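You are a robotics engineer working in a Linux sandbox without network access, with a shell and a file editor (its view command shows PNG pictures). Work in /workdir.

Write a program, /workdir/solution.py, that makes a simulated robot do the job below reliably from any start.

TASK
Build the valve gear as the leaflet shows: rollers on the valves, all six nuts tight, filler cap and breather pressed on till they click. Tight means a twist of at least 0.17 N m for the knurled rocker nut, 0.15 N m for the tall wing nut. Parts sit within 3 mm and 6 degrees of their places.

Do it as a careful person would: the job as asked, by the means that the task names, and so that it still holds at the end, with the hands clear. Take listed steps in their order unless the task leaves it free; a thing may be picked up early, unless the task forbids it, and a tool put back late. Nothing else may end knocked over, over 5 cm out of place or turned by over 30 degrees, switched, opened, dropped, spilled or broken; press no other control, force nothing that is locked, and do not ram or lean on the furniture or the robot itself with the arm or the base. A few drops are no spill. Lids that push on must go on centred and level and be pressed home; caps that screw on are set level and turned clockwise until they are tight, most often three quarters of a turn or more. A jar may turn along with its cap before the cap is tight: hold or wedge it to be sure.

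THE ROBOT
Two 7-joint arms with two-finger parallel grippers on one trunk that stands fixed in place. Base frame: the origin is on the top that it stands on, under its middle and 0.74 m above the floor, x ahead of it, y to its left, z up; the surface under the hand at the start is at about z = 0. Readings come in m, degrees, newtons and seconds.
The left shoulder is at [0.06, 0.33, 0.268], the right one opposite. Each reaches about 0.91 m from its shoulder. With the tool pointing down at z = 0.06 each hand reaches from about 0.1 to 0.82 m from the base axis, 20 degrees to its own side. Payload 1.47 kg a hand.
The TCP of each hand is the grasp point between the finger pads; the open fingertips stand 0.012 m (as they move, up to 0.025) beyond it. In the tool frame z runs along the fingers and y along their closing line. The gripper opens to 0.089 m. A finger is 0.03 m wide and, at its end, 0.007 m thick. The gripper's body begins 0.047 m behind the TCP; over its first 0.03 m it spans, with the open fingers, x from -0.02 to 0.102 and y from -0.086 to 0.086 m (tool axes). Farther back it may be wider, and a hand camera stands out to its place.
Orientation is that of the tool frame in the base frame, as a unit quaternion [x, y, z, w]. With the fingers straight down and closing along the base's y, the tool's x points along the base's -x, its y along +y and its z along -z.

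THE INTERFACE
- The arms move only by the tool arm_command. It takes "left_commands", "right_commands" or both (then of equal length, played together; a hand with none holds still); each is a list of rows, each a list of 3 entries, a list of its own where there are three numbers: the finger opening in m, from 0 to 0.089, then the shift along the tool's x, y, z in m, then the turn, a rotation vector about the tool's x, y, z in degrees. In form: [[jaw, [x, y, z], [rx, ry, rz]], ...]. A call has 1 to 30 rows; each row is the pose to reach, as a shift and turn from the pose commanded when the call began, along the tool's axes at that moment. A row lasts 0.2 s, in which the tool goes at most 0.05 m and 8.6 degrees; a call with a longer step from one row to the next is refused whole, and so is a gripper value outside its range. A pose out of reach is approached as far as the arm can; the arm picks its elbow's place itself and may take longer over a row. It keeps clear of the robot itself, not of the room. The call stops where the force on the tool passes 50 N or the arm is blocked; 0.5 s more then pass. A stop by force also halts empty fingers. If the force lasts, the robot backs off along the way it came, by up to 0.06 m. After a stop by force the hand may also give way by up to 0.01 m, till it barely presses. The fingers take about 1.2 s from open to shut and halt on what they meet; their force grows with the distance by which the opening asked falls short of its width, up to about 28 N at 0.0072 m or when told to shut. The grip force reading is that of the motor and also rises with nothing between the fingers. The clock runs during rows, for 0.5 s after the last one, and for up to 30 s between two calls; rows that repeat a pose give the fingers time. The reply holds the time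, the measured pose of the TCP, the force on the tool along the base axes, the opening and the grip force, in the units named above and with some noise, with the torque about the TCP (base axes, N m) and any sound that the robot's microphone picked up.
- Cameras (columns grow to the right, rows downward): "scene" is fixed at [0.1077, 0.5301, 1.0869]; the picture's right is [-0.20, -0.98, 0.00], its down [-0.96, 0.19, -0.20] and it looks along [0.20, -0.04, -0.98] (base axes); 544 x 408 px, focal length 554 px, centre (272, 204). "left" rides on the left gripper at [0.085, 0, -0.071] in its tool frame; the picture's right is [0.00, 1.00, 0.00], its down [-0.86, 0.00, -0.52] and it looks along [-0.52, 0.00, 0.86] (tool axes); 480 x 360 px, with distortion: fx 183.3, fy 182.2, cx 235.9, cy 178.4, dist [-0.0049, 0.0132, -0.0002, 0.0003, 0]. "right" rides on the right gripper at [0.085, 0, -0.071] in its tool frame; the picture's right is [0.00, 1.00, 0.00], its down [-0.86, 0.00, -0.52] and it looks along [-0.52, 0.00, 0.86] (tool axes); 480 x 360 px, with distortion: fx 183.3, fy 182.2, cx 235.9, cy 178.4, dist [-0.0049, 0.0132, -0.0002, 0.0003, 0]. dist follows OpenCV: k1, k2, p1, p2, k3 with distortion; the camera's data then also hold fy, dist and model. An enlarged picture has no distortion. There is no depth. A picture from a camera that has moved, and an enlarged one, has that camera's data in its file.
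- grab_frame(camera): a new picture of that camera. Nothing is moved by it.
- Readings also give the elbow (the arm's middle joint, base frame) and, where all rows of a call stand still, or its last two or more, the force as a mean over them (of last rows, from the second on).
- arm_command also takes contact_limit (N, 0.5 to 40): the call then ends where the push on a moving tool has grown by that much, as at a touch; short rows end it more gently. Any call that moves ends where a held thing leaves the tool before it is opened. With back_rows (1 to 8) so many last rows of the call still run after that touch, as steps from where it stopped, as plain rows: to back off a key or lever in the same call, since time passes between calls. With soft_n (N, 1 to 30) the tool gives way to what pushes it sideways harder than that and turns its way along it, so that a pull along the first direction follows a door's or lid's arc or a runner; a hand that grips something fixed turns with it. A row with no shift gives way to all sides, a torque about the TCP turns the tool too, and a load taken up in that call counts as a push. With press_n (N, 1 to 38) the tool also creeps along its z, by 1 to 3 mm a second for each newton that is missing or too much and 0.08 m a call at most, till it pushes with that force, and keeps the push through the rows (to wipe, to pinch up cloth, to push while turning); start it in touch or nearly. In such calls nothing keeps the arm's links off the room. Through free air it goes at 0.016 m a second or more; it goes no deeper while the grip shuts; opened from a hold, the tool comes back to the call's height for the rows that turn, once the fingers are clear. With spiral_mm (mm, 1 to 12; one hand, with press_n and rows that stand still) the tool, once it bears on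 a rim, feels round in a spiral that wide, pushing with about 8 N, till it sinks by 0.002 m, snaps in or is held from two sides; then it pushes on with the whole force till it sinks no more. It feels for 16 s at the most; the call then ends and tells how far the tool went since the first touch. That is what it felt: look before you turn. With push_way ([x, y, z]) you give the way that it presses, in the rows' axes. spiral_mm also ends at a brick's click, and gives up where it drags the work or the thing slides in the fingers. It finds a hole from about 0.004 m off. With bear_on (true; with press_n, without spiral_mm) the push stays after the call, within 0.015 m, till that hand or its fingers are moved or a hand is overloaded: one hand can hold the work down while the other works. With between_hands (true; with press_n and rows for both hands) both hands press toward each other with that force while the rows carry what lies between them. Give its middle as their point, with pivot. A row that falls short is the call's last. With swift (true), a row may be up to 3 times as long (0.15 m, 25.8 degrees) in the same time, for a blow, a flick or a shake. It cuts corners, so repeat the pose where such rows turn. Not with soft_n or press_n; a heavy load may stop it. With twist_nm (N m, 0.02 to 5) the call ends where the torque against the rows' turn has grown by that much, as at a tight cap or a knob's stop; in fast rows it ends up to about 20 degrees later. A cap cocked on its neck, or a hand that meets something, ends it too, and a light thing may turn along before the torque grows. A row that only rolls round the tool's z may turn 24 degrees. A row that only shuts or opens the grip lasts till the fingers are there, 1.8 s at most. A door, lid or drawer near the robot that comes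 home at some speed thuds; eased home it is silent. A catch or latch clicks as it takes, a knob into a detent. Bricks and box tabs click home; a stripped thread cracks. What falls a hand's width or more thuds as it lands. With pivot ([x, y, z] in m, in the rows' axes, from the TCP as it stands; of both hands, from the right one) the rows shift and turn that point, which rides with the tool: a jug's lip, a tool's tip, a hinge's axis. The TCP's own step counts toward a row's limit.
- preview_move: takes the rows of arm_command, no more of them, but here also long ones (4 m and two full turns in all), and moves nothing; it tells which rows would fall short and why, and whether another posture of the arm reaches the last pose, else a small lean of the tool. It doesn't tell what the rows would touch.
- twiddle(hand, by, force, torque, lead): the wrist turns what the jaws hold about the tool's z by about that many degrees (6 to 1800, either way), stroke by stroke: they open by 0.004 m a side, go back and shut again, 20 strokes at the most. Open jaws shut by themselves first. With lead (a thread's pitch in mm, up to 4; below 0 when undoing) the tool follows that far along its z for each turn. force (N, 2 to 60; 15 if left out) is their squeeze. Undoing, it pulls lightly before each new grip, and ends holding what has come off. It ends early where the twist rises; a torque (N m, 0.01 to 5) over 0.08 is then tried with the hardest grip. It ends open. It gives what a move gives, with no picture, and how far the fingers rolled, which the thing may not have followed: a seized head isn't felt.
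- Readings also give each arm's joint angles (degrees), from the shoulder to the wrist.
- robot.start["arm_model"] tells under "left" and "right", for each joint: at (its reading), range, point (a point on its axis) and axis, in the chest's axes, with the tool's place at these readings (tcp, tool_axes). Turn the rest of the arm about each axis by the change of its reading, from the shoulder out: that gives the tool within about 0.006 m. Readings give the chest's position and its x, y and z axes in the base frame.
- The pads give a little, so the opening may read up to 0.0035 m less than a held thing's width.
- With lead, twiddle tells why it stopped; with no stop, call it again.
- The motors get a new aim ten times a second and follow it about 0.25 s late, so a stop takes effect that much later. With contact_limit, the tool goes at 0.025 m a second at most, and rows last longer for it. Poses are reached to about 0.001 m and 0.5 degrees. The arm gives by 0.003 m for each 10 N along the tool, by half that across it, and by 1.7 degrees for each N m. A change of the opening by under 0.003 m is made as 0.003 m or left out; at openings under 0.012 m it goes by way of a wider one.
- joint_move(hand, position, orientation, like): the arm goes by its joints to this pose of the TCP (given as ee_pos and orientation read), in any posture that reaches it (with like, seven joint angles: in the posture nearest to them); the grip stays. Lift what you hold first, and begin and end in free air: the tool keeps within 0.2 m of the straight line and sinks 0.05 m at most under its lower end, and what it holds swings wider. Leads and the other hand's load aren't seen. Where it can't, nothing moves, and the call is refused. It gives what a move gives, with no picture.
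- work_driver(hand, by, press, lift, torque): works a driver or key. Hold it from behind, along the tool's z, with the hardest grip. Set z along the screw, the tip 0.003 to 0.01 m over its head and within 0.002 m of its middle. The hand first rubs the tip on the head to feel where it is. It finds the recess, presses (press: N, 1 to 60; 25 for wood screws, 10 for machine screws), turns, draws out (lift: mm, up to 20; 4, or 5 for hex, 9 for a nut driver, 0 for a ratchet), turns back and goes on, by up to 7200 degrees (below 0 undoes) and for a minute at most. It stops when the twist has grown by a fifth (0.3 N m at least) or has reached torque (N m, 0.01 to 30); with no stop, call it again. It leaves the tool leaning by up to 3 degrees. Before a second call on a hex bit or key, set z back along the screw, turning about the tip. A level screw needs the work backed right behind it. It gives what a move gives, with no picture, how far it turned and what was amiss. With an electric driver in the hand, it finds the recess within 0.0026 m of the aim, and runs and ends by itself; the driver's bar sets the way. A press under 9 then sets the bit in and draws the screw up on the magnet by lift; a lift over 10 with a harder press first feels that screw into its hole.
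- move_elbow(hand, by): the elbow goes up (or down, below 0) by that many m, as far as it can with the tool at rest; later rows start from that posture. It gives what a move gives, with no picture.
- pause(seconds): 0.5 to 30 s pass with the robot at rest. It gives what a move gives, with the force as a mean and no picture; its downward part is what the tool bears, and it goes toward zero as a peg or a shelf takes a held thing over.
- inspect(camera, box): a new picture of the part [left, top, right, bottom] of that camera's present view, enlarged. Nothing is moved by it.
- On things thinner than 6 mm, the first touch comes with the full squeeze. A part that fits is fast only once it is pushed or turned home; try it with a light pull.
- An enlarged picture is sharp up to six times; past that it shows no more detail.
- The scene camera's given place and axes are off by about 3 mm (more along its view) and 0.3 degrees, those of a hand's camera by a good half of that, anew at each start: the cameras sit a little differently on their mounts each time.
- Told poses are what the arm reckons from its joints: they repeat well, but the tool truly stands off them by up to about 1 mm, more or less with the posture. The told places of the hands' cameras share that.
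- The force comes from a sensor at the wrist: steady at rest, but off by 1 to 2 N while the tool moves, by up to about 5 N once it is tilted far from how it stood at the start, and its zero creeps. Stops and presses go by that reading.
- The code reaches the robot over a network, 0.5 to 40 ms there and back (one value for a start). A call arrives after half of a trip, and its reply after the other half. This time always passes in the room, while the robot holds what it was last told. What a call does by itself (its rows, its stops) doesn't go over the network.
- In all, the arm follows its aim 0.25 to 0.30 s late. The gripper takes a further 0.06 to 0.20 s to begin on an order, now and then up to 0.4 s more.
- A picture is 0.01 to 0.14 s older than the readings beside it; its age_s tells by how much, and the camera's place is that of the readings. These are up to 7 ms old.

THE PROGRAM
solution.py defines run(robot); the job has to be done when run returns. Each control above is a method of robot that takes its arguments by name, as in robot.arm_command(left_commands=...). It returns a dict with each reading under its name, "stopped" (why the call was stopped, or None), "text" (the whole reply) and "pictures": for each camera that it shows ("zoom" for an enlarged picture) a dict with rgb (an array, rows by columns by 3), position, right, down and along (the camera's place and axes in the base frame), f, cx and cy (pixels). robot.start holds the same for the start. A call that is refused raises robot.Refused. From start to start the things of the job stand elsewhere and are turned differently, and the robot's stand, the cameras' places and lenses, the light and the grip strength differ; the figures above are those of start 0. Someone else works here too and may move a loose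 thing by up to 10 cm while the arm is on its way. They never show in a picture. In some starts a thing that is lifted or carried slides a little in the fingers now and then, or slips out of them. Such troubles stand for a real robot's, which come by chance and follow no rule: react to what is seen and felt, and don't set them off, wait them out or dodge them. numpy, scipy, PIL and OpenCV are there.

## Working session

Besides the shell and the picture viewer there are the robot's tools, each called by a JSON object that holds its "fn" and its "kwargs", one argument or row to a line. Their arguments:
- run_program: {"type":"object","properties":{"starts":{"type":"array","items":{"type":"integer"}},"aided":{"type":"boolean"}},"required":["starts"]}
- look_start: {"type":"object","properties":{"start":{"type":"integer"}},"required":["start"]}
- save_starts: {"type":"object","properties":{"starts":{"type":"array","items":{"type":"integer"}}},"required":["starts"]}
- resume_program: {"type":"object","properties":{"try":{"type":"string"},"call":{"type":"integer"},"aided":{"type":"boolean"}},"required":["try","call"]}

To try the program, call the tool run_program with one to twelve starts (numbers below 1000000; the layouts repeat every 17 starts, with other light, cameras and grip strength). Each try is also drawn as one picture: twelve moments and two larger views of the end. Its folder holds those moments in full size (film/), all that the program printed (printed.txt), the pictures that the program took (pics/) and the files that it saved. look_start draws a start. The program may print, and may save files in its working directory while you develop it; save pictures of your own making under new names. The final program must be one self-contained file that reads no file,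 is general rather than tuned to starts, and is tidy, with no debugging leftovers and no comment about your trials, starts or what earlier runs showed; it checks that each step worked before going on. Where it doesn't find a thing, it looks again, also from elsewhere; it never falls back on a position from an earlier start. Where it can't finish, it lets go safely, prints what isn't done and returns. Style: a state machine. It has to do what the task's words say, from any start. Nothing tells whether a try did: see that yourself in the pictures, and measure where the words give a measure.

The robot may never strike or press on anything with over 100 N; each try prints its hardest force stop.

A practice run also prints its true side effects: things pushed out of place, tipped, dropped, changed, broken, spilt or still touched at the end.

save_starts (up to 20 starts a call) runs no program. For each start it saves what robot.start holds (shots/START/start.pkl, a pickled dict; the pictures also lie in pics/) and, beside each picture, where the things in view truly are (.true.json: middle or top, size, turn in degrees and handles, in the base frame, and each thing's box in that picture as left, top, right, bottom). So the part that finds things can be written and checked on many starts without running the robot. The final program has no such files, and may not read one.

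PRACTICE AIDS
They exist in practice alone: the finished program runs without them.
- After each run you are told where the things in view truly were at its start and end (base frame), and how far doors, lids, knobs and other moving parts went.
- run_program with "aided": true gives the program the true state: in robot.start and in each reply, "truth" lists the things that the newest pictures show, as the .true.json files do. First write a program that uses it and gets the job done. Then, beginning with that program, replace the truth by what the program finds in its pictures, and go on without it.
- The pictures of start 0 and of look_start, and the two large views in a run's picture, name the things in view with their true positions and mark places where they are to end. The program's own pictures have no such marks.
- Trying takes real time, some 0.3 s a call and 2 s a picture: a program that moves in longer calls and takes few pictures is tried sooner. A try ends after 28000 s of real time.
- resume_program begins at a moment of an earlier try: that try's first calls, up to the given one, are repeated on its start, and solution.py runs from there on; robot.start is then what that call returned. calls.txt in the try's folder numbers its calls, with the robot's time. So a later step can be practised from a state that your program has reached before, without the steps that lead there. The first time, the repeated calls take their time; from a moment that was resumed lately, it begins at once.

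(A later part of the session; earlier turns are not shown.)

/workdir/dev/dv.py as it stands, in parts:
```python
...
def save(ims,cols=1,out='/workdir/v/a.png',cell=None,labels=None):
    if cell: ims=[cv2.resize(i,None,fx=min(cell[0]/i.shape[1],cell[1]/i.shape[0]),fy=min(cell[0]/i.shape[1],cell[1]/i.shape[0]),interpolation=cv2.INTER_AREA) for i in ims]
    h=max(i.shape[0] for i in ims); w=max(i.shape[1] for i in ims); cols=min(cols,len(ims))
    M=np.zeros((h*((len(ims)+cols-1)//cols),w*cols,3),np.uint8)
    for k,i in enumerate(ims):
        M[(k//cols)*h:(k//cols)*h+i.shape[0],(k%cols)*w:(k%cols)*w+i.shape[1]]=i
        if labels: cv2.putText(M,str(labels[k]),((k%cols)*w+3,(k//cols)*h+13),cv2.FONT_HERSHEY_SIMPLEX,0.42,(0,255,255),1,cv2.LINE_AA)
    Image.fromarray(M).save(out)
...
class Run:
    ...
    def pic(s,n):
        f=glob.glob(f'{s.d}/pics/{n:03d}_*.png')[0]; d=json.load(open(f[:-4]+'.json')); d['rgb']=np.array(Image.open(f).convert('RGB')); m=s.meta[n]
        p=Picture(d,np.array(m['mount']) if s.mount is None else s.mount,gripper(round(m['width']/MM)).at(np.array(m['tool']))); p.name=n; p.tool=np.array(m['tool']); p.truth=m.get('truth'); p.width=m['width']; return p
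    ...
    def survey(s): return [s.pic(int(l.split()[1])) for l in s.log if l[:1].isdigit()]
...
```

```bash
cd /workdir; cat dev/src/45_bench.py dev/src/50_arm.py dev/src/55_moves.py
```

```text
# ---------------------------------------------------------------- what is known to be on the bench

@dataclass(eq=False)
class Part:
    kind: "Kind"
    T: np.ndarray
    fitted: bool = False

    @property
    def shape(self):
        return self.kind.shape

    @property
    def centre(self):
        return carry(self.T, self.shape.centre)


class Bench:
    """The station's pose, the parts found so far and the robot's own fixed pieces."""

    def __init__(self, feet):
        self.station, self.parts = None, []
        self.robot = Shape([drum(0, 0, 90, (0, 110), "steel")]
                           + [drum(x / MM, y / MM, diameter, zs, "steel") for x, y, _ in feet
                              for diameter, zs in ((126, (0, 12)), (96, (12, 300)))], step=6)

    def bodies(self, but=None):
        fixed = [(shape, self.station) for shape in (HEAD, HOLDER, TRAY, RACK, LEAFLET) if self.station is not None]
        return [(self.robot, pose())] + fixed + [(p.shape, p.T) for p in self.parts if p is not but]

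    def solids(self, but=None):
        return sum((shape.solids.at(T) for shape, T in self.bodies(but) if shape is not but), Solids.of([]))

    def obstacles(self, but=None):
        return Obstacles([carry(T, shape.cloud) for shape, T in self.bodies(but)])


class Obstacles:
    """Points on the surfaces of things, to measure gaps against."""

    def __init__(self, clouds):
        self.clouds = [(cloud, cloud.min(0), cloud.max(0)) for cloud in clouds]

    def gap(self, solids, most=0.02):
        """The gap between the solids and the nearest thing, the bench top included, up to most."""
        extent = (np.abs(solids.frames[:, :3, :3]) * solids.half[:, None]).sum(2)
        low, high = solids.frames[:, :3, 3] - extent, solids.frames[:, :3, 3] + extent
        gap = min(most, low[:, 2].min())
        for cloud, cloud_low, cloud_high in self.clouds:
            close = ((low - most < cloud_high) & (high + most > cloud_low)).all(1)
            if close.any():
                inside = ((cloud > low[close].min(0) - most) & (cloud < high[close].max(0) + most)).all(1)
                if inside.any():
                    gap = min(gap, solids[close].distances(cloud[inside]).min())
        return gap


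# ---------------------------------------------------------------- the arm's postures

class Trouble(Exception):
    """A step did not work; the state machine decides what to do about it."""


TOOL_SPHERES = np.array([(0, 0, 5, 25), (0, 30, -25, 25), (0, -30, -25, 25), (5, 30, -70, 35), (5, -30, -70, 35),
                         (-35, 0, -105, 30), (85, 0, -75, 25), (0, 0, -130, 45), (0, 0, -190, 42),
                         (0, 0, -250, 45)]) * MM


class Chain:
    """One arm's joints. Postures are rows of seven angles."""

    def __init__(self, start, side):
        model = start["arm_model"][side]
        chest = pose(start["chest position"], np.array(start["chest axes"]).T)
        self.at, (self.low, self.high) = np.array(model["at"]), np.array(model["range"]).T
        self.points, self.axes = carry(chest, model["point"]), unit(np.array(model["axis"]) @ chest[:3, :3].T)
        self.tool = chest @ pose(model["tcp"], Rotation.from_matrix(np.array(model["tool_axes"]).T).as_matrix())
        self.foot = self.points[0] * (1, 1, 0)

    def frames(self, q):
        """The tool's poses, and a point on each joint's axis and that axis."""
        T, points, axes = np.tile(np.eye(4), (len(q), 1, 1)), [], []
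        for point, axis, turned in zip(self.points, self.axes, np.radians(q - self.at).T):
            points.append(T[:, :3, :3] @ point + T[:, :3, 3])
            axes.append(T[:, :3, :3] @ axis)
            K = np.cross(np.eye(3), axis)
            step = np.tile(np.eye(4), (len(q), 1, 1))
            step[:, :3, :3] += np.multiply.outer(np.sin(turned), K) + np.multiply.outer(1 - np.cos(turned), K @ K)
            step[:, :3, 3] = point - step[:, :3, :3] @ point
            T = T @ step
        return T @ self.tool, np.stack(points, 1), np.stack(axes, 1)

    def solve(self, targets, seeds, rounds=30):
        """Postures that reach the targets, found from the seeds by least steps, and which of them do."""
        q = np.clip(seeds, self.low + 1, self.high - 1)
        targets, error = np.broadcast_to(targets, (len(q), 4, 4)), np.ones((len(q), 6))
        for _ in range(rounds):
            i = np.nonzero(np.abs(error).max(1) > 1e-4)[0]
            if not len(i):
                break
            T, points, axes = self.frames(q[i])
            turned = Rotation.from_matrix(targets[i, :3, :3] @ T[:, :3, :3].transpose(0, 2, 1)).as_rotvec()
            error[i] = np.hstack([targets[i, :3, 3] - T[:, :3, 3], 0.25 * turned])
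            J = np.concatenate([np.cross(axes, T[:, None, :3, 3] - points), 0.25 * axes], 2)
            for _ in range(2):
                square = J.transpose(0, 2, 1) @ J + 2e-5 * np.eye(6)
                step = np.degrees(J @ np.linalg.solve(square, error[i, :, None]))[..., 0]
                at_end = ((q[i] >= self.high - 1) & (step > 0)) | ((q[i] <= self.low + 1) & (step < 0))
                J = J * ~at_end[..., None]
            step *= np.minimum(1, 25 / (np.abs(step).max(1, keepdims=True) + 1e-9))
            q[i] = np.clip(q[i] + step, self.low + 1, self.high - 1)
        return q, np.abs(error).max(1) < 5e-4

    def seeds(self, target):
        """Postures to start from: the elbow swung to either side, the wrist plain or flipped."""
        dx, dy, _ = carry(target, (0, 0, -0.25)) - self.foot
        way, heading = self.axes[0, 2], np.degrees(np.arctan2(dy, dx))
        q = np.array([(way * heading + swing, -25, -swing, 130, roll, bend, 0) for swing in (0, -35, 35, -70, 70)
                      for roll, bend in ((0, 70), (-160, -65), (160, -65))], float)
        T, _, axes = self.frames(q)
        own_x, own_z = T[:, :3, 0], axes[:, 6]
        q[:, 6] = np.degrees(np.arctan2(np.cross(own_x, target[:3, 0])[:, None] @ own_z[..., None],
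                                        (own_x @ target[:3, 0])[:, None, None]))[:, 0, 0]
        return q

    def room(self, q):
        """The least gap between the hand or forearm and the arm's own foot, upper arm, the post and the bench."""
        T, points, _ = self.frames(q)
        shoulder, elbow, wrist = points[:, 1], points[:, 3], points[:, 5]
        balls = np.concatenate([TOOL_SPHERES[:, :3] @ T[:, :3, :3].transpose(0, 2, 1) + T[:, None, :3, 3],
                                wrist[:, None], (0.7 * wrist + 0.3 * elbow)[:, None]], 1)
        radii = np.append(TOOL_SPHERES[:, 3], (0.055, 0.05))
        gaps = [(balls[..., 2] - radii)[:, -4:].min(1)]
        foot, post = np.tile(self.foot, (len(q), 1)), np.zeros((len(q), 3))
        for a, b, radius, upto in ((foot, shoulder, 0.052, None), (shoulder, shoulder, 0.08, None),
                                   (shoulder, elbow, 0.06, -1), (post, post + 0.5 * Z, 0.06, None)):
            line, v = (b - a)[:, None], balls - a[:, None]
            t = np.clip((v * line).sum(2) / ((line ** 2).sum(2) + 1e-9), 0, 1)
            gaps.append((np.linalg.norm(v - t[..., None] * line, axis=2) - radii - radius)[:, :upto].min(1))
        return np.min(gaps, 0)

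    def strain(self, q):
        """How awkward each posture is: 0 is easy, above 3 is barely usable."""
        slack = np.minimum(q - self.low, self.high - q)
        return ((np.maximum(0, 1 - slack / 18) ** 2).sum(1) * 1.5 + np.maximum(0, 1 - self.room(q) / 0.035) ** 2 * 2
                + np.maximum(0, 1 - np.abs(q[:, 5]) / 20) + np.maximum(0, 1 - q[:, 3] / 45) ** 2 * 3
                + (q[:, 2] / 120) ** 2 + 0.15 * (q[:, 5] < 0))

    def postures(self, paths, near=None):
        """For each path (a few tool poses), the posture at its first pose from which all are easiest, and its strain."""
        paths = np.array(paths)
        seeds = np.array([self.seeds(path[0]) if near is None else np.vstack([self.seeds(path[0]), near])
                          for path in paths])
        count, q, first, strain = seeds.shape[1], seeds.reshape(-1, 7), None, 0
        for targets in paths.transpose(1, 0, 2, 3):
            q, reached = self.solve(np.repeat(targets, count, 0), q)
            first = q if first is None else first
            strain = np.maximum(strain, np.where(reached, self.strain(q), np.inf))
        effort = 0 if near is None else np.linalg.norm(first - near, axis=1) / 500
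        best = (strain + effort).reshape(-1, count).argmin(1) + count * np.arange(len(paths))
        return first[best], strain[best]


# ---------------------------------------------------------------- moving and looking

def line(start, end, step=0.04, degrees=7.5):
    """Tool poses from start to end, a row apart, with a gentle start and stop."""
    turned = spin_of(end @ inverse(start))
    count = int(np.ceil(max(span(end[:3, 3], start[:3, 3]) / step, span(turned) / degrees, 1)))
    fractions = np.append(np.arange(count) + 0.5, count) / count if count > 1 else [1.0]
    return [pose(start[:3, 3] + f * (end[:3, 3] - start[:3, 3]), spin(f * turned) @ start[:3, :3]) for f in fractions]


def raised(T, height):
    return shift(z=max(0.0, height - T[2, 3])) @ T


def swung(a, b):
    """The least rotation that takes direction a to direction b."""
    axis = np.cross(a, b)
    return pose(axes=spin(unit(axis if span(axis) > 1e-9 else np.cross(a, (0.3, 0.5, 0.8))) * angle(a, b)))


class Arm:
    """One arm with its gripper and camera."""

    def __init__(self, robot, side, bench):
        self.robot, self.side, self.bench = robot, side, bench
        self.chain, self.mount = Chain(robot.start, side), pose()
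        self.lens = robot.start["pictures"][side]
        self.load, self.hold = None, None  # the part in the fingers, and its pose in the tool frame
        self.read(robot.start)
        self.opening = min(self.width, WIDEST)

    def read(self, reply):
        side = self.side
        self.T = pose(reply[side + "_ee_pos"], Rotation.from_quat(reply[side + "_orientation"]).as_matrix())
        self.q = np.array(reply[side + "_joint angles"])
        self.width, self.force = reply[side + "_width"], np.array(reply[side + "_wrist_force"])
        self.reply = reply
        if self.load:
            self.load.T = self.T @ self.hold
        return reply

    def call(self, control, **arguments):
        try:
            return self.read(getattr(self.robot, control)(**arguments))
        except self.robot.Refused as refusal:
            raise Trouble(f"{control} was refused: {refusal}") from refusal

    def rows(self, rows, **options):
        """Plays rows of (opening, shift, turn) given in the tool's present axes."""
        reply = self.call("arm_command", **{self.side + "_commands": [
            [float(opening), [float(v) for v in step], [float(v) for v in turned]] for opening, step, turned in rows]},
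            **options)
        self.opening = rows[-1][0]
        trace(self, rows, options)  #DBG
        return reply

    def follow(self, poses, opening=None, **options):
        opening = self.opening if opening is None else opening
        while True:
            count = 1
            while count < min(30, len(poses)) and span(spin_of(inverse(self.T) @ poses[count])) < 165:
                count += 1
            steps, poses = [inverse(self.T) @ T for T in poses[:count]], poses[count:]
            reply = self.rows([(opening, step[:3, 3], spin_of(step)) for step in steps], **options)
            if reply["stopped"] or not poses:
                return reply

    def off(self, T):
        """How far the tool is from T, a degree counting as 2 mm."""
        return max(span(self.T[:3, 3], T[:3, 3]), 2 * MM * span(spin_of(inverse(self.T) @ T)))

    def arrive(self, T):
        if self.reply["stopped"] or self.off(T) > 0.02:
            raise Trouble(f"the arm fell short by {self.off(T):.3f} m: {self.reply['stopped']}")

    def go(self, T, opening=None, step=0.04):
        self.follow(line(self.T, T, step) + [T], opening)
        self.arrive(T)

    def settle(self, T, within=0.35 * MM):
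        """Goes to a pose close by and corrects what is left."""
        for _ in range(4):
            if self.off(T) < within:
                break
            self.go(T, step=0.02)

    def jaw(self, opening):
        return self.rows([(opening, (0, 0, 0), (0, 0, 0))] * 2)

    def body(self, opening=None):
        """The gripper and its load in the tool frame."""
        solids = gripper(round(max(self.width, opening or 0) / MM))
        return solids + self.load.shape.solids.at(self.hold) if self.load else solids

    def is_clear(self, poses, body, obstacles):
        """Whether the hand keeps off all things on this way; at its two ends it may be as close as it is there."""
        ends = [(T[:3, 3], obstacles.gap(body.at(T))) for T in (poses[0], poses[-1])]
        return all(obstacles.gap(body.at(T)) >= min([0.015] + [gap - MM + 0.1 * span(T[:3, 3], at) for at, gap in ends])
                   for T in poses[1:-1])

    def strain_along(self, poses):
        """The worst strain on the way if the joints follow these poses by least steps, and the last posture."""
        way = [self.q]
        for T in poses:
            q, reached = self.chain.solve(T, way[-1][None], 6)
            if not reached[0]:
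                return np.inf, self.q
            way.append(q[0])
        return self.chain.strain(np.array(way[1:])).max(), way[-1]

    def travel(self, T, then=(), opening=None):
        """Goes through free air to T, in a posture from which the poses in then can be reached as well."""
        body, obstacles = self.body(opening), self.bench.obstacles(self.load)
        strain = self.chain.postures([[T, *then]], self.q)[1][0]
        if strain > HARD:
            raise Trouble("no posture reaches there")
        allowed, start = max(strain, self.chain.strain(self.q[None])[0]) + 0.5, self.T
        for height in (0, 0.1, 0.16, 0.22):
            corners = [start, raised(start, height), raised(T, height), T]
            legs = [(a, b) for a, b in zip(corners, corners[1:]) if not np.allclose(a, b)]
            way = [start] + [step for a, b in legs for step in line(a, b)]
            if len(way) < 26 and self.is_clear([start] + [s for a, b in legs for s in line(a, b, 0.015)], body, obstacles):
                worst, q = self.strain_along(way + [s for a, b in zip((T, *then), then) for s in line(a, b)])
                if worst <= allowed and self.chain.strain(q[None])[0] <= strain + 0.5:
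                    self.follow(way[1:] + [T], opening)
                    return self.arrive(T)
        self.swing(T, then, opening, body, obstacles)

    def swing(self, T, then, opening, body, obstacles):
        """Travels by the joints, well above the work, where straight moves would wind the arm up."""
        best = None
        for height, back in itertools.product((0.2, 0.27, 0.36), (0.0, 0.06)):
            begin, end = (raised(P @ shift(z=-back * (P[2, 3] < height)), height) for P in (self.T, T))
            rise, first = self.strain_along(line(self.T, begin))
            (last,), (strain,) = self.chain.postures([[end, T, *then]], first)
            way = list(self.chain.frames(np.linspace(first, last, 30))[0])
            if max(rise, strain) < np.inf and self.is_clear(line(self.T, begin) + way + line(end, T), body, obstacles):
                if best is None or max(rise, strain) < best[0] - 0.5:
                    best = max(rise, strain), begin, end, last
                if best[0] < 1.5:
                    break
        if best is None:
            raise Trouble("no clear way leads there")
        _, begin, end, last = best
        if self.off(begin) > 0.01:
            self.follow(line(self.T, begin))
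        self.call("joint_move", hand=self.side, position=end[:3, 3].tolist(), like=last.tolist(),
                  orientation=Rotation.from_matrix(end[:3, :3]).as_quat().tolist())
        trace(self, last, 'joint_move')  #DBG
        self.arrive(end)
        self.go(T, opening)

    def picture(self, points=None, margin=0.0):
        """A picture from where the camera is, enlarged to hold the points with a margin round them."""
        if points is None:
            reply = self.robot.grab_frame(camera=self.side)
        else:
            whole = Picture(self.lens)
            whole.T = self.T @ CAMERA
            pixels = np.clip(whole.project(points), 0, whole.size)
            half = (pixels.max(0) - pixels.min(0)) / 2 + margin * whole.scale(np.mean(points, 0))
            half = np.array([4, 3]) * int(np.clip(np.ceil(max(half / (4, 3))), 10, whole.size[1] // 6))
            middle = np.clip(np.round((pixels.max(0) + pixels.min(0)) / 2), half, whole.size - half)
            box = [int(v) for v in (*(middle - half), *(middle + half))]
            reply = self.robot.inspect(camera=self.side, box=box)
        data = reply["pictures"][self.side if points is None else "zoom"]
        picture = Picture(data, self.mount, gripper(round(self.width / MM)).at(self.T))
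        note_picture(self, picture, reply)  #DBG
        return picture

    def look(self, points, distance, margin, unlike=(), yaw=None, opening=None):
        """Takes the camera to where it sees the points from above, but unlike earlier pictures, and takes one."""
        middle, solids = points.mean(0), self.bench.solids()
        solids = solids[solids.distances(middle[None])[:, 0] > 0.001]
        sights = [-Z] + [spin(Z * a) @ spin(Y * lean) @ -Z for lean in (18, 36) for a in range(0, 360, 45)]
        views = []
        for sight in sights:
            eye = middle - distance * sight
            cost = angle(sight, -Z) / 50 + 4 * solids.hide(points, eye).mean() + sum(
                2.5 * max(0.0, 1 - angle(sight, middle - p.eye) / 33) for p in unlike)
            for heading in (yaw_of(self.T) if yaw is None else yaw) + np.arange(0, 360, 45):
                R = swung(-Z, sight) @ tool_down(heading, 12)
                T = pose(eye - carry(R, CAMERA[:3, 3])) @ R
                turned = span(spin_of(T @ inverse(self.T))) if yaw is None else 2 * abs(wrap(heading - yaw))
                views.append((cost + turned / 200 + angle(T[:3, 2], -Z) / 100, T))
        views = sorted(views, key=lambda view: view[0])[:70]
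        strains = self.chain.postures([[T] for _, T in views], self.q)[1]
        body, obstacles, tries = self.body(opening), self.bench.obstacles(self.load), 0
        for i in np.argsort([cost + 0.7 * strain for (cost, _), strain in zip(views, strains)]):
            if strains[i] < 2.5 and tries < 4 and obstacles.gap(body.at(views[i][1])) > 0.018:
                try:
                    self.travel(views[i][1], opening=opening)
                    return self.picture(points, margin)
                except Trouble as trouble:
                    say('view failed', trouble)  #DBG
                    tries += 1
        raise Trouble("the camera cannot be brought there")


HARD = 4.0
```

```bash
cd /workdir; cat dev/dv.py dev/t_survey.py dev/build.py; cat py; ls runs | head -50
```

```text
import sys,json,glob,pickle,time
sys.path.insert(0,'/workdir/dev')
import build
exec(compile(build.source(),'/workdir/dev/lib.py','exec'))
open('/workdir/dev/lib.py','w').write(build.source())
from PIL import Image
np.set_printoptions(precision=4,suppress=True,linewidth=170)
def rundir(run): return glob.glob(f'/workdir/runs/{run:03d}_*')[0]
def raw(run,n):
    f=glob.glob(f'{rundir(run)}/pics/{n:03d}_*.png')[0]
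    d=json.load(open(f[:-4]+'.json')); d['rgb']=np.array(Image.open(f).convert('RGB')); return d
def load(run,n,mount=None): return Picture(raw(run,n),mount)
def overlay(p,items,k=2,gain=1,crop=None,others=None):
    im=p.rgb if gain==1 else (255*(p.rgb/255.)**(1/gain)).astype(np.uint8)
    im=cv2.resize(im,None,fx=k,fy=k,interpolation=cv2.INTER_CUBIC); allp=[]
    for j,(s,T) in enumerate(items):
        _,px,n=p.outline(s,T,others); allp.append(px)
        for u in (px+0.5)*k-0.5: cv2.circle(im,tuple(np.round(u*16).astype(int).tolist()),14,[(0,255,255),(255,0,255),(0,255,0)][j%3],-1,cv2.LINE_AA,4)
    if crop is not None and len(np.vstack(allp)):
        a=np.vstack(allp); lo=np.maximum(0,(a.min(0)-crop)*k).astype(int); hi=((a.max(0)+crop)*k).astype(int); im=im[lo[1]:hi[1],lo[0]:hi[0]]
    return im
def save(ims,cols=1,out='/workdir/v/a.png',cell=None,labels=None):
    if cell: ims=[cv2.resize(i,None,fx=min(cell[0]/i.shape[1],cell[1]/i.shape[0]),fy=min(cell[0]/i.shape[1],cell[1]/i.shape[0]),interpolation=cv2.INTER_AREA) for i in ims]
    h=max(i.shape[0] for i in ims); w=max(i.shape[1] for i in ims); cols=min(cols,len(ims))
    M=np.zeros((h*((len(ims)+cols-1)//cols),w*cols,3),np.uint8)
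    for k,i in enumerate(ims):
        M[(k//cols)*h:(k//cols)*h+i.shape[0],(k%cols)*w:(k%cols)*w+i.shape[1]]=i
        if labels: cv2.putText(M,str(labels[k]),((k%cols)*w+3,(k//cols)*h+13),cv2.FONT_HERSHEY_SIMPLEX,0.42,(0,255,255),1,cv2.LINE_AA)
    Image.fromarray(M).save(out)
def say(*a): print(*a)
TR=pickle.load(open('/workdir/dev/truth.pkl','rb'))
class Run:
    def __init__(s,name):
        s.d=f'/workdir/runs/{name}'; s.start=int(name.split('start')[-1]); s.meta={}
        for l in open(s.d+'/pictures.txt'): m=eval(l); s.meta[m['n']]=m
        s.log=open(s.d+'/log.txt').read().split('\n'); s.mount=None; s.H=shift(*TR[s.start%17]['H'],0)
        if os.path.exists(s.d+'/cal.pkl'): s.H,s.mount=pickle.load(open(s.d+'/cal.pkl','rb'))
    def pic(s,n):
        f=glob.glob(f'{s.d}/pics/{n:03d}_*.png')[0]; d=json.load(open(f[:-4]+'.json')); d['rgb']=np.array(Image.open(f).convert('RGB')); m=s.meta[n]
        p=Picture(d,np.array(m['mount']) if s.mount is None else s.mount,gripper(round(m['width']/MM)).at(np.array(m['tool']))); p.name=n; p.tool=np.array(m['tool']); p.truth=m.get('truth'); p.width=m['width']; return p
    def heads(s): return [s.pic(int(l.split()[1])) for l in s.log if l.startswith('head ')]
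    def survey(s): return [s.pic(int(l.split()[1])) for l in s.log if l[:1].isdigit()]
    def closes(s,name=''):
        for l in s.log:
            if l.startswith('close') and name in l:
                c=np.array(eval('['+l.split('[')[1])); ns=eval('['+l.split('[')[2]); nm=l[6:l.index('[')-1]
                th=[x for x in s.things() if x['name']==nm and span(x['centre'],c)<0.003]
                yield nm,c,(th[0] if th else None),[s.pic(n) for n in ns]
    def things(s): return pickle.load(open(s.d+'/things.pkl','rb'))
    def bench(s):
        b=Bench([np.array([0.06,0.33,0]),np.array([0.06,-0.33,0])]); b.station=s.H; return b
import os
D13=[f'013_start{s}' for s in (18,19,20,21,22,23,24,25,26,28,30,33)]
def run(robot):
    say('wall', _time.time())
    bench = Bench([Chain(robot.start, s).foot for s in ('left', 'right')])
    L, R = Arm(robot, 'left', bench), Arm(robot, 'right', bench)
    TR = _pickle.load(open('/workdir/dev/truth.pkl', 'rb'))
    s = int(_os.getcwd().split('start')[-1]) % 17
    R.travel(shift(0.25, -0.6, 0.36) @ tool_down(150))
    L.travel(shift(0.36, 0.3, 0.42) @ tool_down(180, 20)); L.picture()
    bench.station = H = shift(*TR[s]['H'], 0)
    grid = carry(H, np.array([(x, y, 0.012) for x in np.arange(-0.3, 0.25, 0.02) for y in np.arange(-0.36, 0.39, 0.02)]))
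    grid = grid[(bench.solids().distance(grid) > 0.003) & (grid[:, 0] > -0.02)]
    seen = np.zeros(len(grid))
    near = np.linalg.norm(grid[:, None] - grid[None], axis=2) < 0.14
    things = {}
    for k in range(14):
        need = np.maximum(0, 1 - seen)
        gain = near @ need
        if gain.max() < 2: break
        i = np.argmax(gain * (1 - 0.5 * np.linalg.norm(grid - L.T[:3, 3], axis=1)))
        targets = grid[near[i] & (need > 0)]
        try:
            p = L.look(targets, 0.33, 0.05)
        except Trouble as e:
            say(e); seen[near[i]] += 0.5; continue
        ok = p.inside(p.project(grid), 15) & ~p.blockers(bench.solids()).hide(grid, p.eye)
        for x in (p.truth['things'] if isinstance(p.truth, dict) else p.truth): things[(x['name'], *np.round(np.array(x['centre']) * 100))] = x
        seen += ok; seen[near[i]] += 0.3
        say(k, p.name, L.reply['t'], round(_time.time() - _T0), len(targets), ok.sum(), (seen < 1).sum(), show(L.T))
    hp = carry(H, [(x, y, z) for x in (-.048, .048) for y in (-.107, .107) for z in (.05, .1)])
    ps = []
    for yaw in (0, 90, 180, 270):
        ps.append(L.look(hp, 0.27, 0.01, ps[-1:], yaw)); say('head', ps[-1].name, show(L.T))
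    _pickle.dump(list(things.values()), open('things.pkl', 'wb'))
    ring = np.array([(0, 0, 0)] + [spin(Z * a) @ X for a in range(0, 360, 45)])
    todo = [x for x in things.values() if any(k in x['name'] for k in ('rocker', 'guide', 'gasket', 'breather'))]
    todo += [dict(name='holder', centre=carry(H, (0, -0.221, 0.05)), size=[0.15])]
    if s in (3, 9, 13): todo += [dict(name='tray', centre=carry(H, (0, 0.221, 0.012)), size=[0.14]), dict(name='wing', centre=carry(H, (-0.036, -0.166, 0.06)), size=[0.07])] * 2
    bench.parts.append(Part(type('K', (), dict(shape=COVER)), next(shift(*x['centre'][:2], 0) @ turn(Z, x['yaw'] + 90) for x in things.values() if 'cover' in x['name'])))
    L.jaw(0.04); ps = []
    while todo:
        x = todo.pop(int(np.argmin([span(x['centre'][:2], L.T[:2, 3]) for x in todo]))); r = max(x['size']) / 2
        ps = ps if x['name'] in ('tray', 'wing') else []
        for k in range(2):
            try: ps.append(L.look(np.array(x['centre']) + r * ring, 0.17 + 1.2 * r, 0.02, ps))
            except Trouble as e: say(x['name'], e)
        say('close', x['name'], list(map(float, x['centre'])), [p.name for p in ps])
    if s == 1:
        for jaw in (0.035, 0.089):
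          L.travel(shift(0.35, 0.33, 0.25) @ tool_down(90), opening=jaw); L.jaw(jaw)
          for r in (0.09, 0.11, 0.13, 0.15, 0.17):
            for y in (0, 30, 60, 90):
                out = []
                for pt in (-45, -30, -15, 0):
                    T = shift(0.06 + r, 0.33, 0.032) @ tool_down(y, pt); st = L.chain.postures([[T]])[1][0]
                    d = inverse(L.T) @ T
                    o = robot.preview_move(left_commands=[[jaw, d[:3, 3].tolist(), spin_of(d).tolist()]])['text']
                    out.append(f"{st:4.1f}:{'no' if 'no clear' in o else 'ot' if 'another posture' in o else 'le' if 'lean' in o else 'ok' if 'short by' not in o else '??'}")
                say('probe', jaw, r, y, *out)
    say('wall', _time.time(), L.reply['t'], _time.process_time())
import glob,sys,re
def source(debug=True,upto='99'):
    out=''
    for f in sorted(glob.glob('/workdir/dev/src/[0-9]*.py')):
        if f.split('/')[-1][:2]<=upto: out+=open(f).read()
    if not debug: out=''.join(l for l in out.splitlines(True) if '#DBG' not in l)
    return out
if __name__=='__main__':
    a=sys.argv[1:]
    if a and a[0]=='final': open('/workdir/solution.py','w').write(source(False))
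    elif a and a[0]=='lib': open('/workdir/dev/lib.py','w').write(source())
    elif a: open('/workdir/solution.py','w').write(source()+'\n\n'+open(a[0]).read())
    else: open('/workdir/solution.py','w').write(source())
#!/bin/bash
rm -f /workdir/v/a.png
PYTHONPATH=/workdir/dev:$PYTHONPATH exec python3 "$@"
002_start2
003_start12
004_start12
005_start11
006_start12
007_start12
008_start12
009_start12
010_start12
011_start11
011_start2
011_start4
012_start11
012_start4
013_start18
013_start19
013_start20
013_start21
013_start22
013_start23
013_start24
013_start25
013_start26
013_start28
013_start30
013_start33
```

```bash
cd /workdir; cat > /tmp/a.py <<'E'
from dv import *
ims=[]
for n in ('013_start21','013_start26','013_start33'):
    r=Run(n); ims.append(r.pic(min(r.meta)).rgb)
r=Run('013_start21'); ims+= [p.rgb for p in r.survey()]
print([i.shape for i in ims])
save(ims,3,cell=(600,450))
E
./py /tmp/a.py; ls runs/013_start21 runs/013_start21/pics | head -80; cat runs/013_start21/log.txt
```

```text
[(360, 480, 3), (360, 480, 3), (360, 480, 3), (358, 480, 3), (358, 480, 3), (358, 480, 3), (358, 480, 3), (358, 480, 3), (358, 480, 3), (358, 480, 3), (358, 480, 3)]
runs/013_start21:
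cal.pkl
calls.txt
film
film.png
log.txt
pics
pictures.txt
printed.txt
solution.py
things.pkl
trace.txt

runs/013_start21/pics:
000_left.json
000_left.png
000_right.json
000_right.png
000_scene.json
000_scene.png
004_left.json
004_left.png
006_zoom.json
006_zoom.png
009_zoom.json
009_zoom.png
011_zoom.json
011_zoom.png
015_zoom.json
015_zoom.png
017_zoom.json
017_zoom.png
021_zoom.json
021_zoom.png
023_zoom.json
023_zoom.png
026_zoom.json
026_zoom.png
029_zoom.json
029_zoom.png
032_zoom.json
032_zoom.png
034_zoom.json
034_zoom.png
038_zoom.json
038_zoom.png
042_zoom.json
042_zoom.png
044_zoom.json
044_zoom.png
046_zoom.json
046_zoom.png
049_zoom.json
049_zoom.png
051_zoom.json
051_zoom.png
053_zoom.json
053_zoom.png
056_zoom.json
056_zoom.png
058_zoom.json
058_zoom.png
060_zoom.json
060_zoom.png
063_zoom.json
063_zoom.png
065_zoom.json
065_zoom.png
067_zoom.json
067_zoom.png
071_zoom.json
071_zoom.png
079_zoom.json
079_zoom.png
084_zoom.json
084_zoom.png
089_zoom.json
089_zoom.png
091_zoom.json
091_zoom.png
wall 1798177883.162403
0 6 11.8 8 141 284 530 (165.4,620.4,254.8) yaw 179.9 tilt 11.8v
1 9 14.6 10 123 178 362 (453.6,703.4,254.1) yaw -179.9 tilt 12.2v
2 11 17.7 13 121 213 174 (434.2,313.8,255.2) yaw 135.2 tilt 12.0v
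3 15 24.6 17 107 154 36 (151.7,174.9,254.7) yaw -179.7 tilt 12.1v
4 17 27.5 19 23 121 14 (505.4,111.6,255.8) yaw -179.8 tilt 11.8v
5 21 34.7 25 8 50 6 (78.1,471.4,243.6) yaw 176.3 tilt 21.5v
6 23 37.4 27 3 32 3 (375.6,491.6,256.1) yaw 176.4 tilt 11.7v
7 26 40.9 30 2 19 1 (56.6,815.7,254.6) yaw 176.5 tilt 11.9v
head 29 (171.8,441.0,258.1) yaw 0.0 tilt 12.1v
head 32 (239.6,493.4,262.6) yaw 90.1 tilt 24.2v
head 34 (309.0,440.6,257.5) yaw -179.9 tilt 12.4v
head 38 (239.6,389.3,263.9) yaw -90.0 tilt 23.8v
close knurled rocker nut [0.302, 0.442, 0.008] [42, 44]
close pushrod guide [0.359, 0.441, 0.005] [46, 49]
close rocker arm [0.411, 0.417, 0.011] [51, 53]
close pushrod guide [0.437, 0.42, 0.005] [56, 58]
close clear rocker cover [0.412, 0.253, 0.043] [60, 63]
close holder [0.24000000000000002, 0.22000000000000006, 0.05] [65, 67]
view failed joint_move was refused: it found no way there; nothing moved
view failed joint_move was refused: it found no way there; nothing moved
view failed joint_move was refused: it found no way there; nothing moved
view failed joint_move was refused: it found no way there; nothing moved
knurled rocker nut the camera cannot be brought there
close knurled rocker nut [0.125, 0.401, 0.008] [71]
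close rocker arm [0.068, 0.502, 0.01] [79, 84]
close knurled rocker nut [0.049, 0.591, 0.008] [89, 91]
close rocker arm [0.113, 0.696, 0.01] [93, 96]
close rocker arm [0.191, 0.761, 0.01] [98, 100]
close knurled rocker nut [0.33, 0.725, 0.011] [102, 105]
close cork gasket [0.392, 0.575, 0.01] [107, 109]
wall 1798177983.0253568 134.2 8.211906258
```

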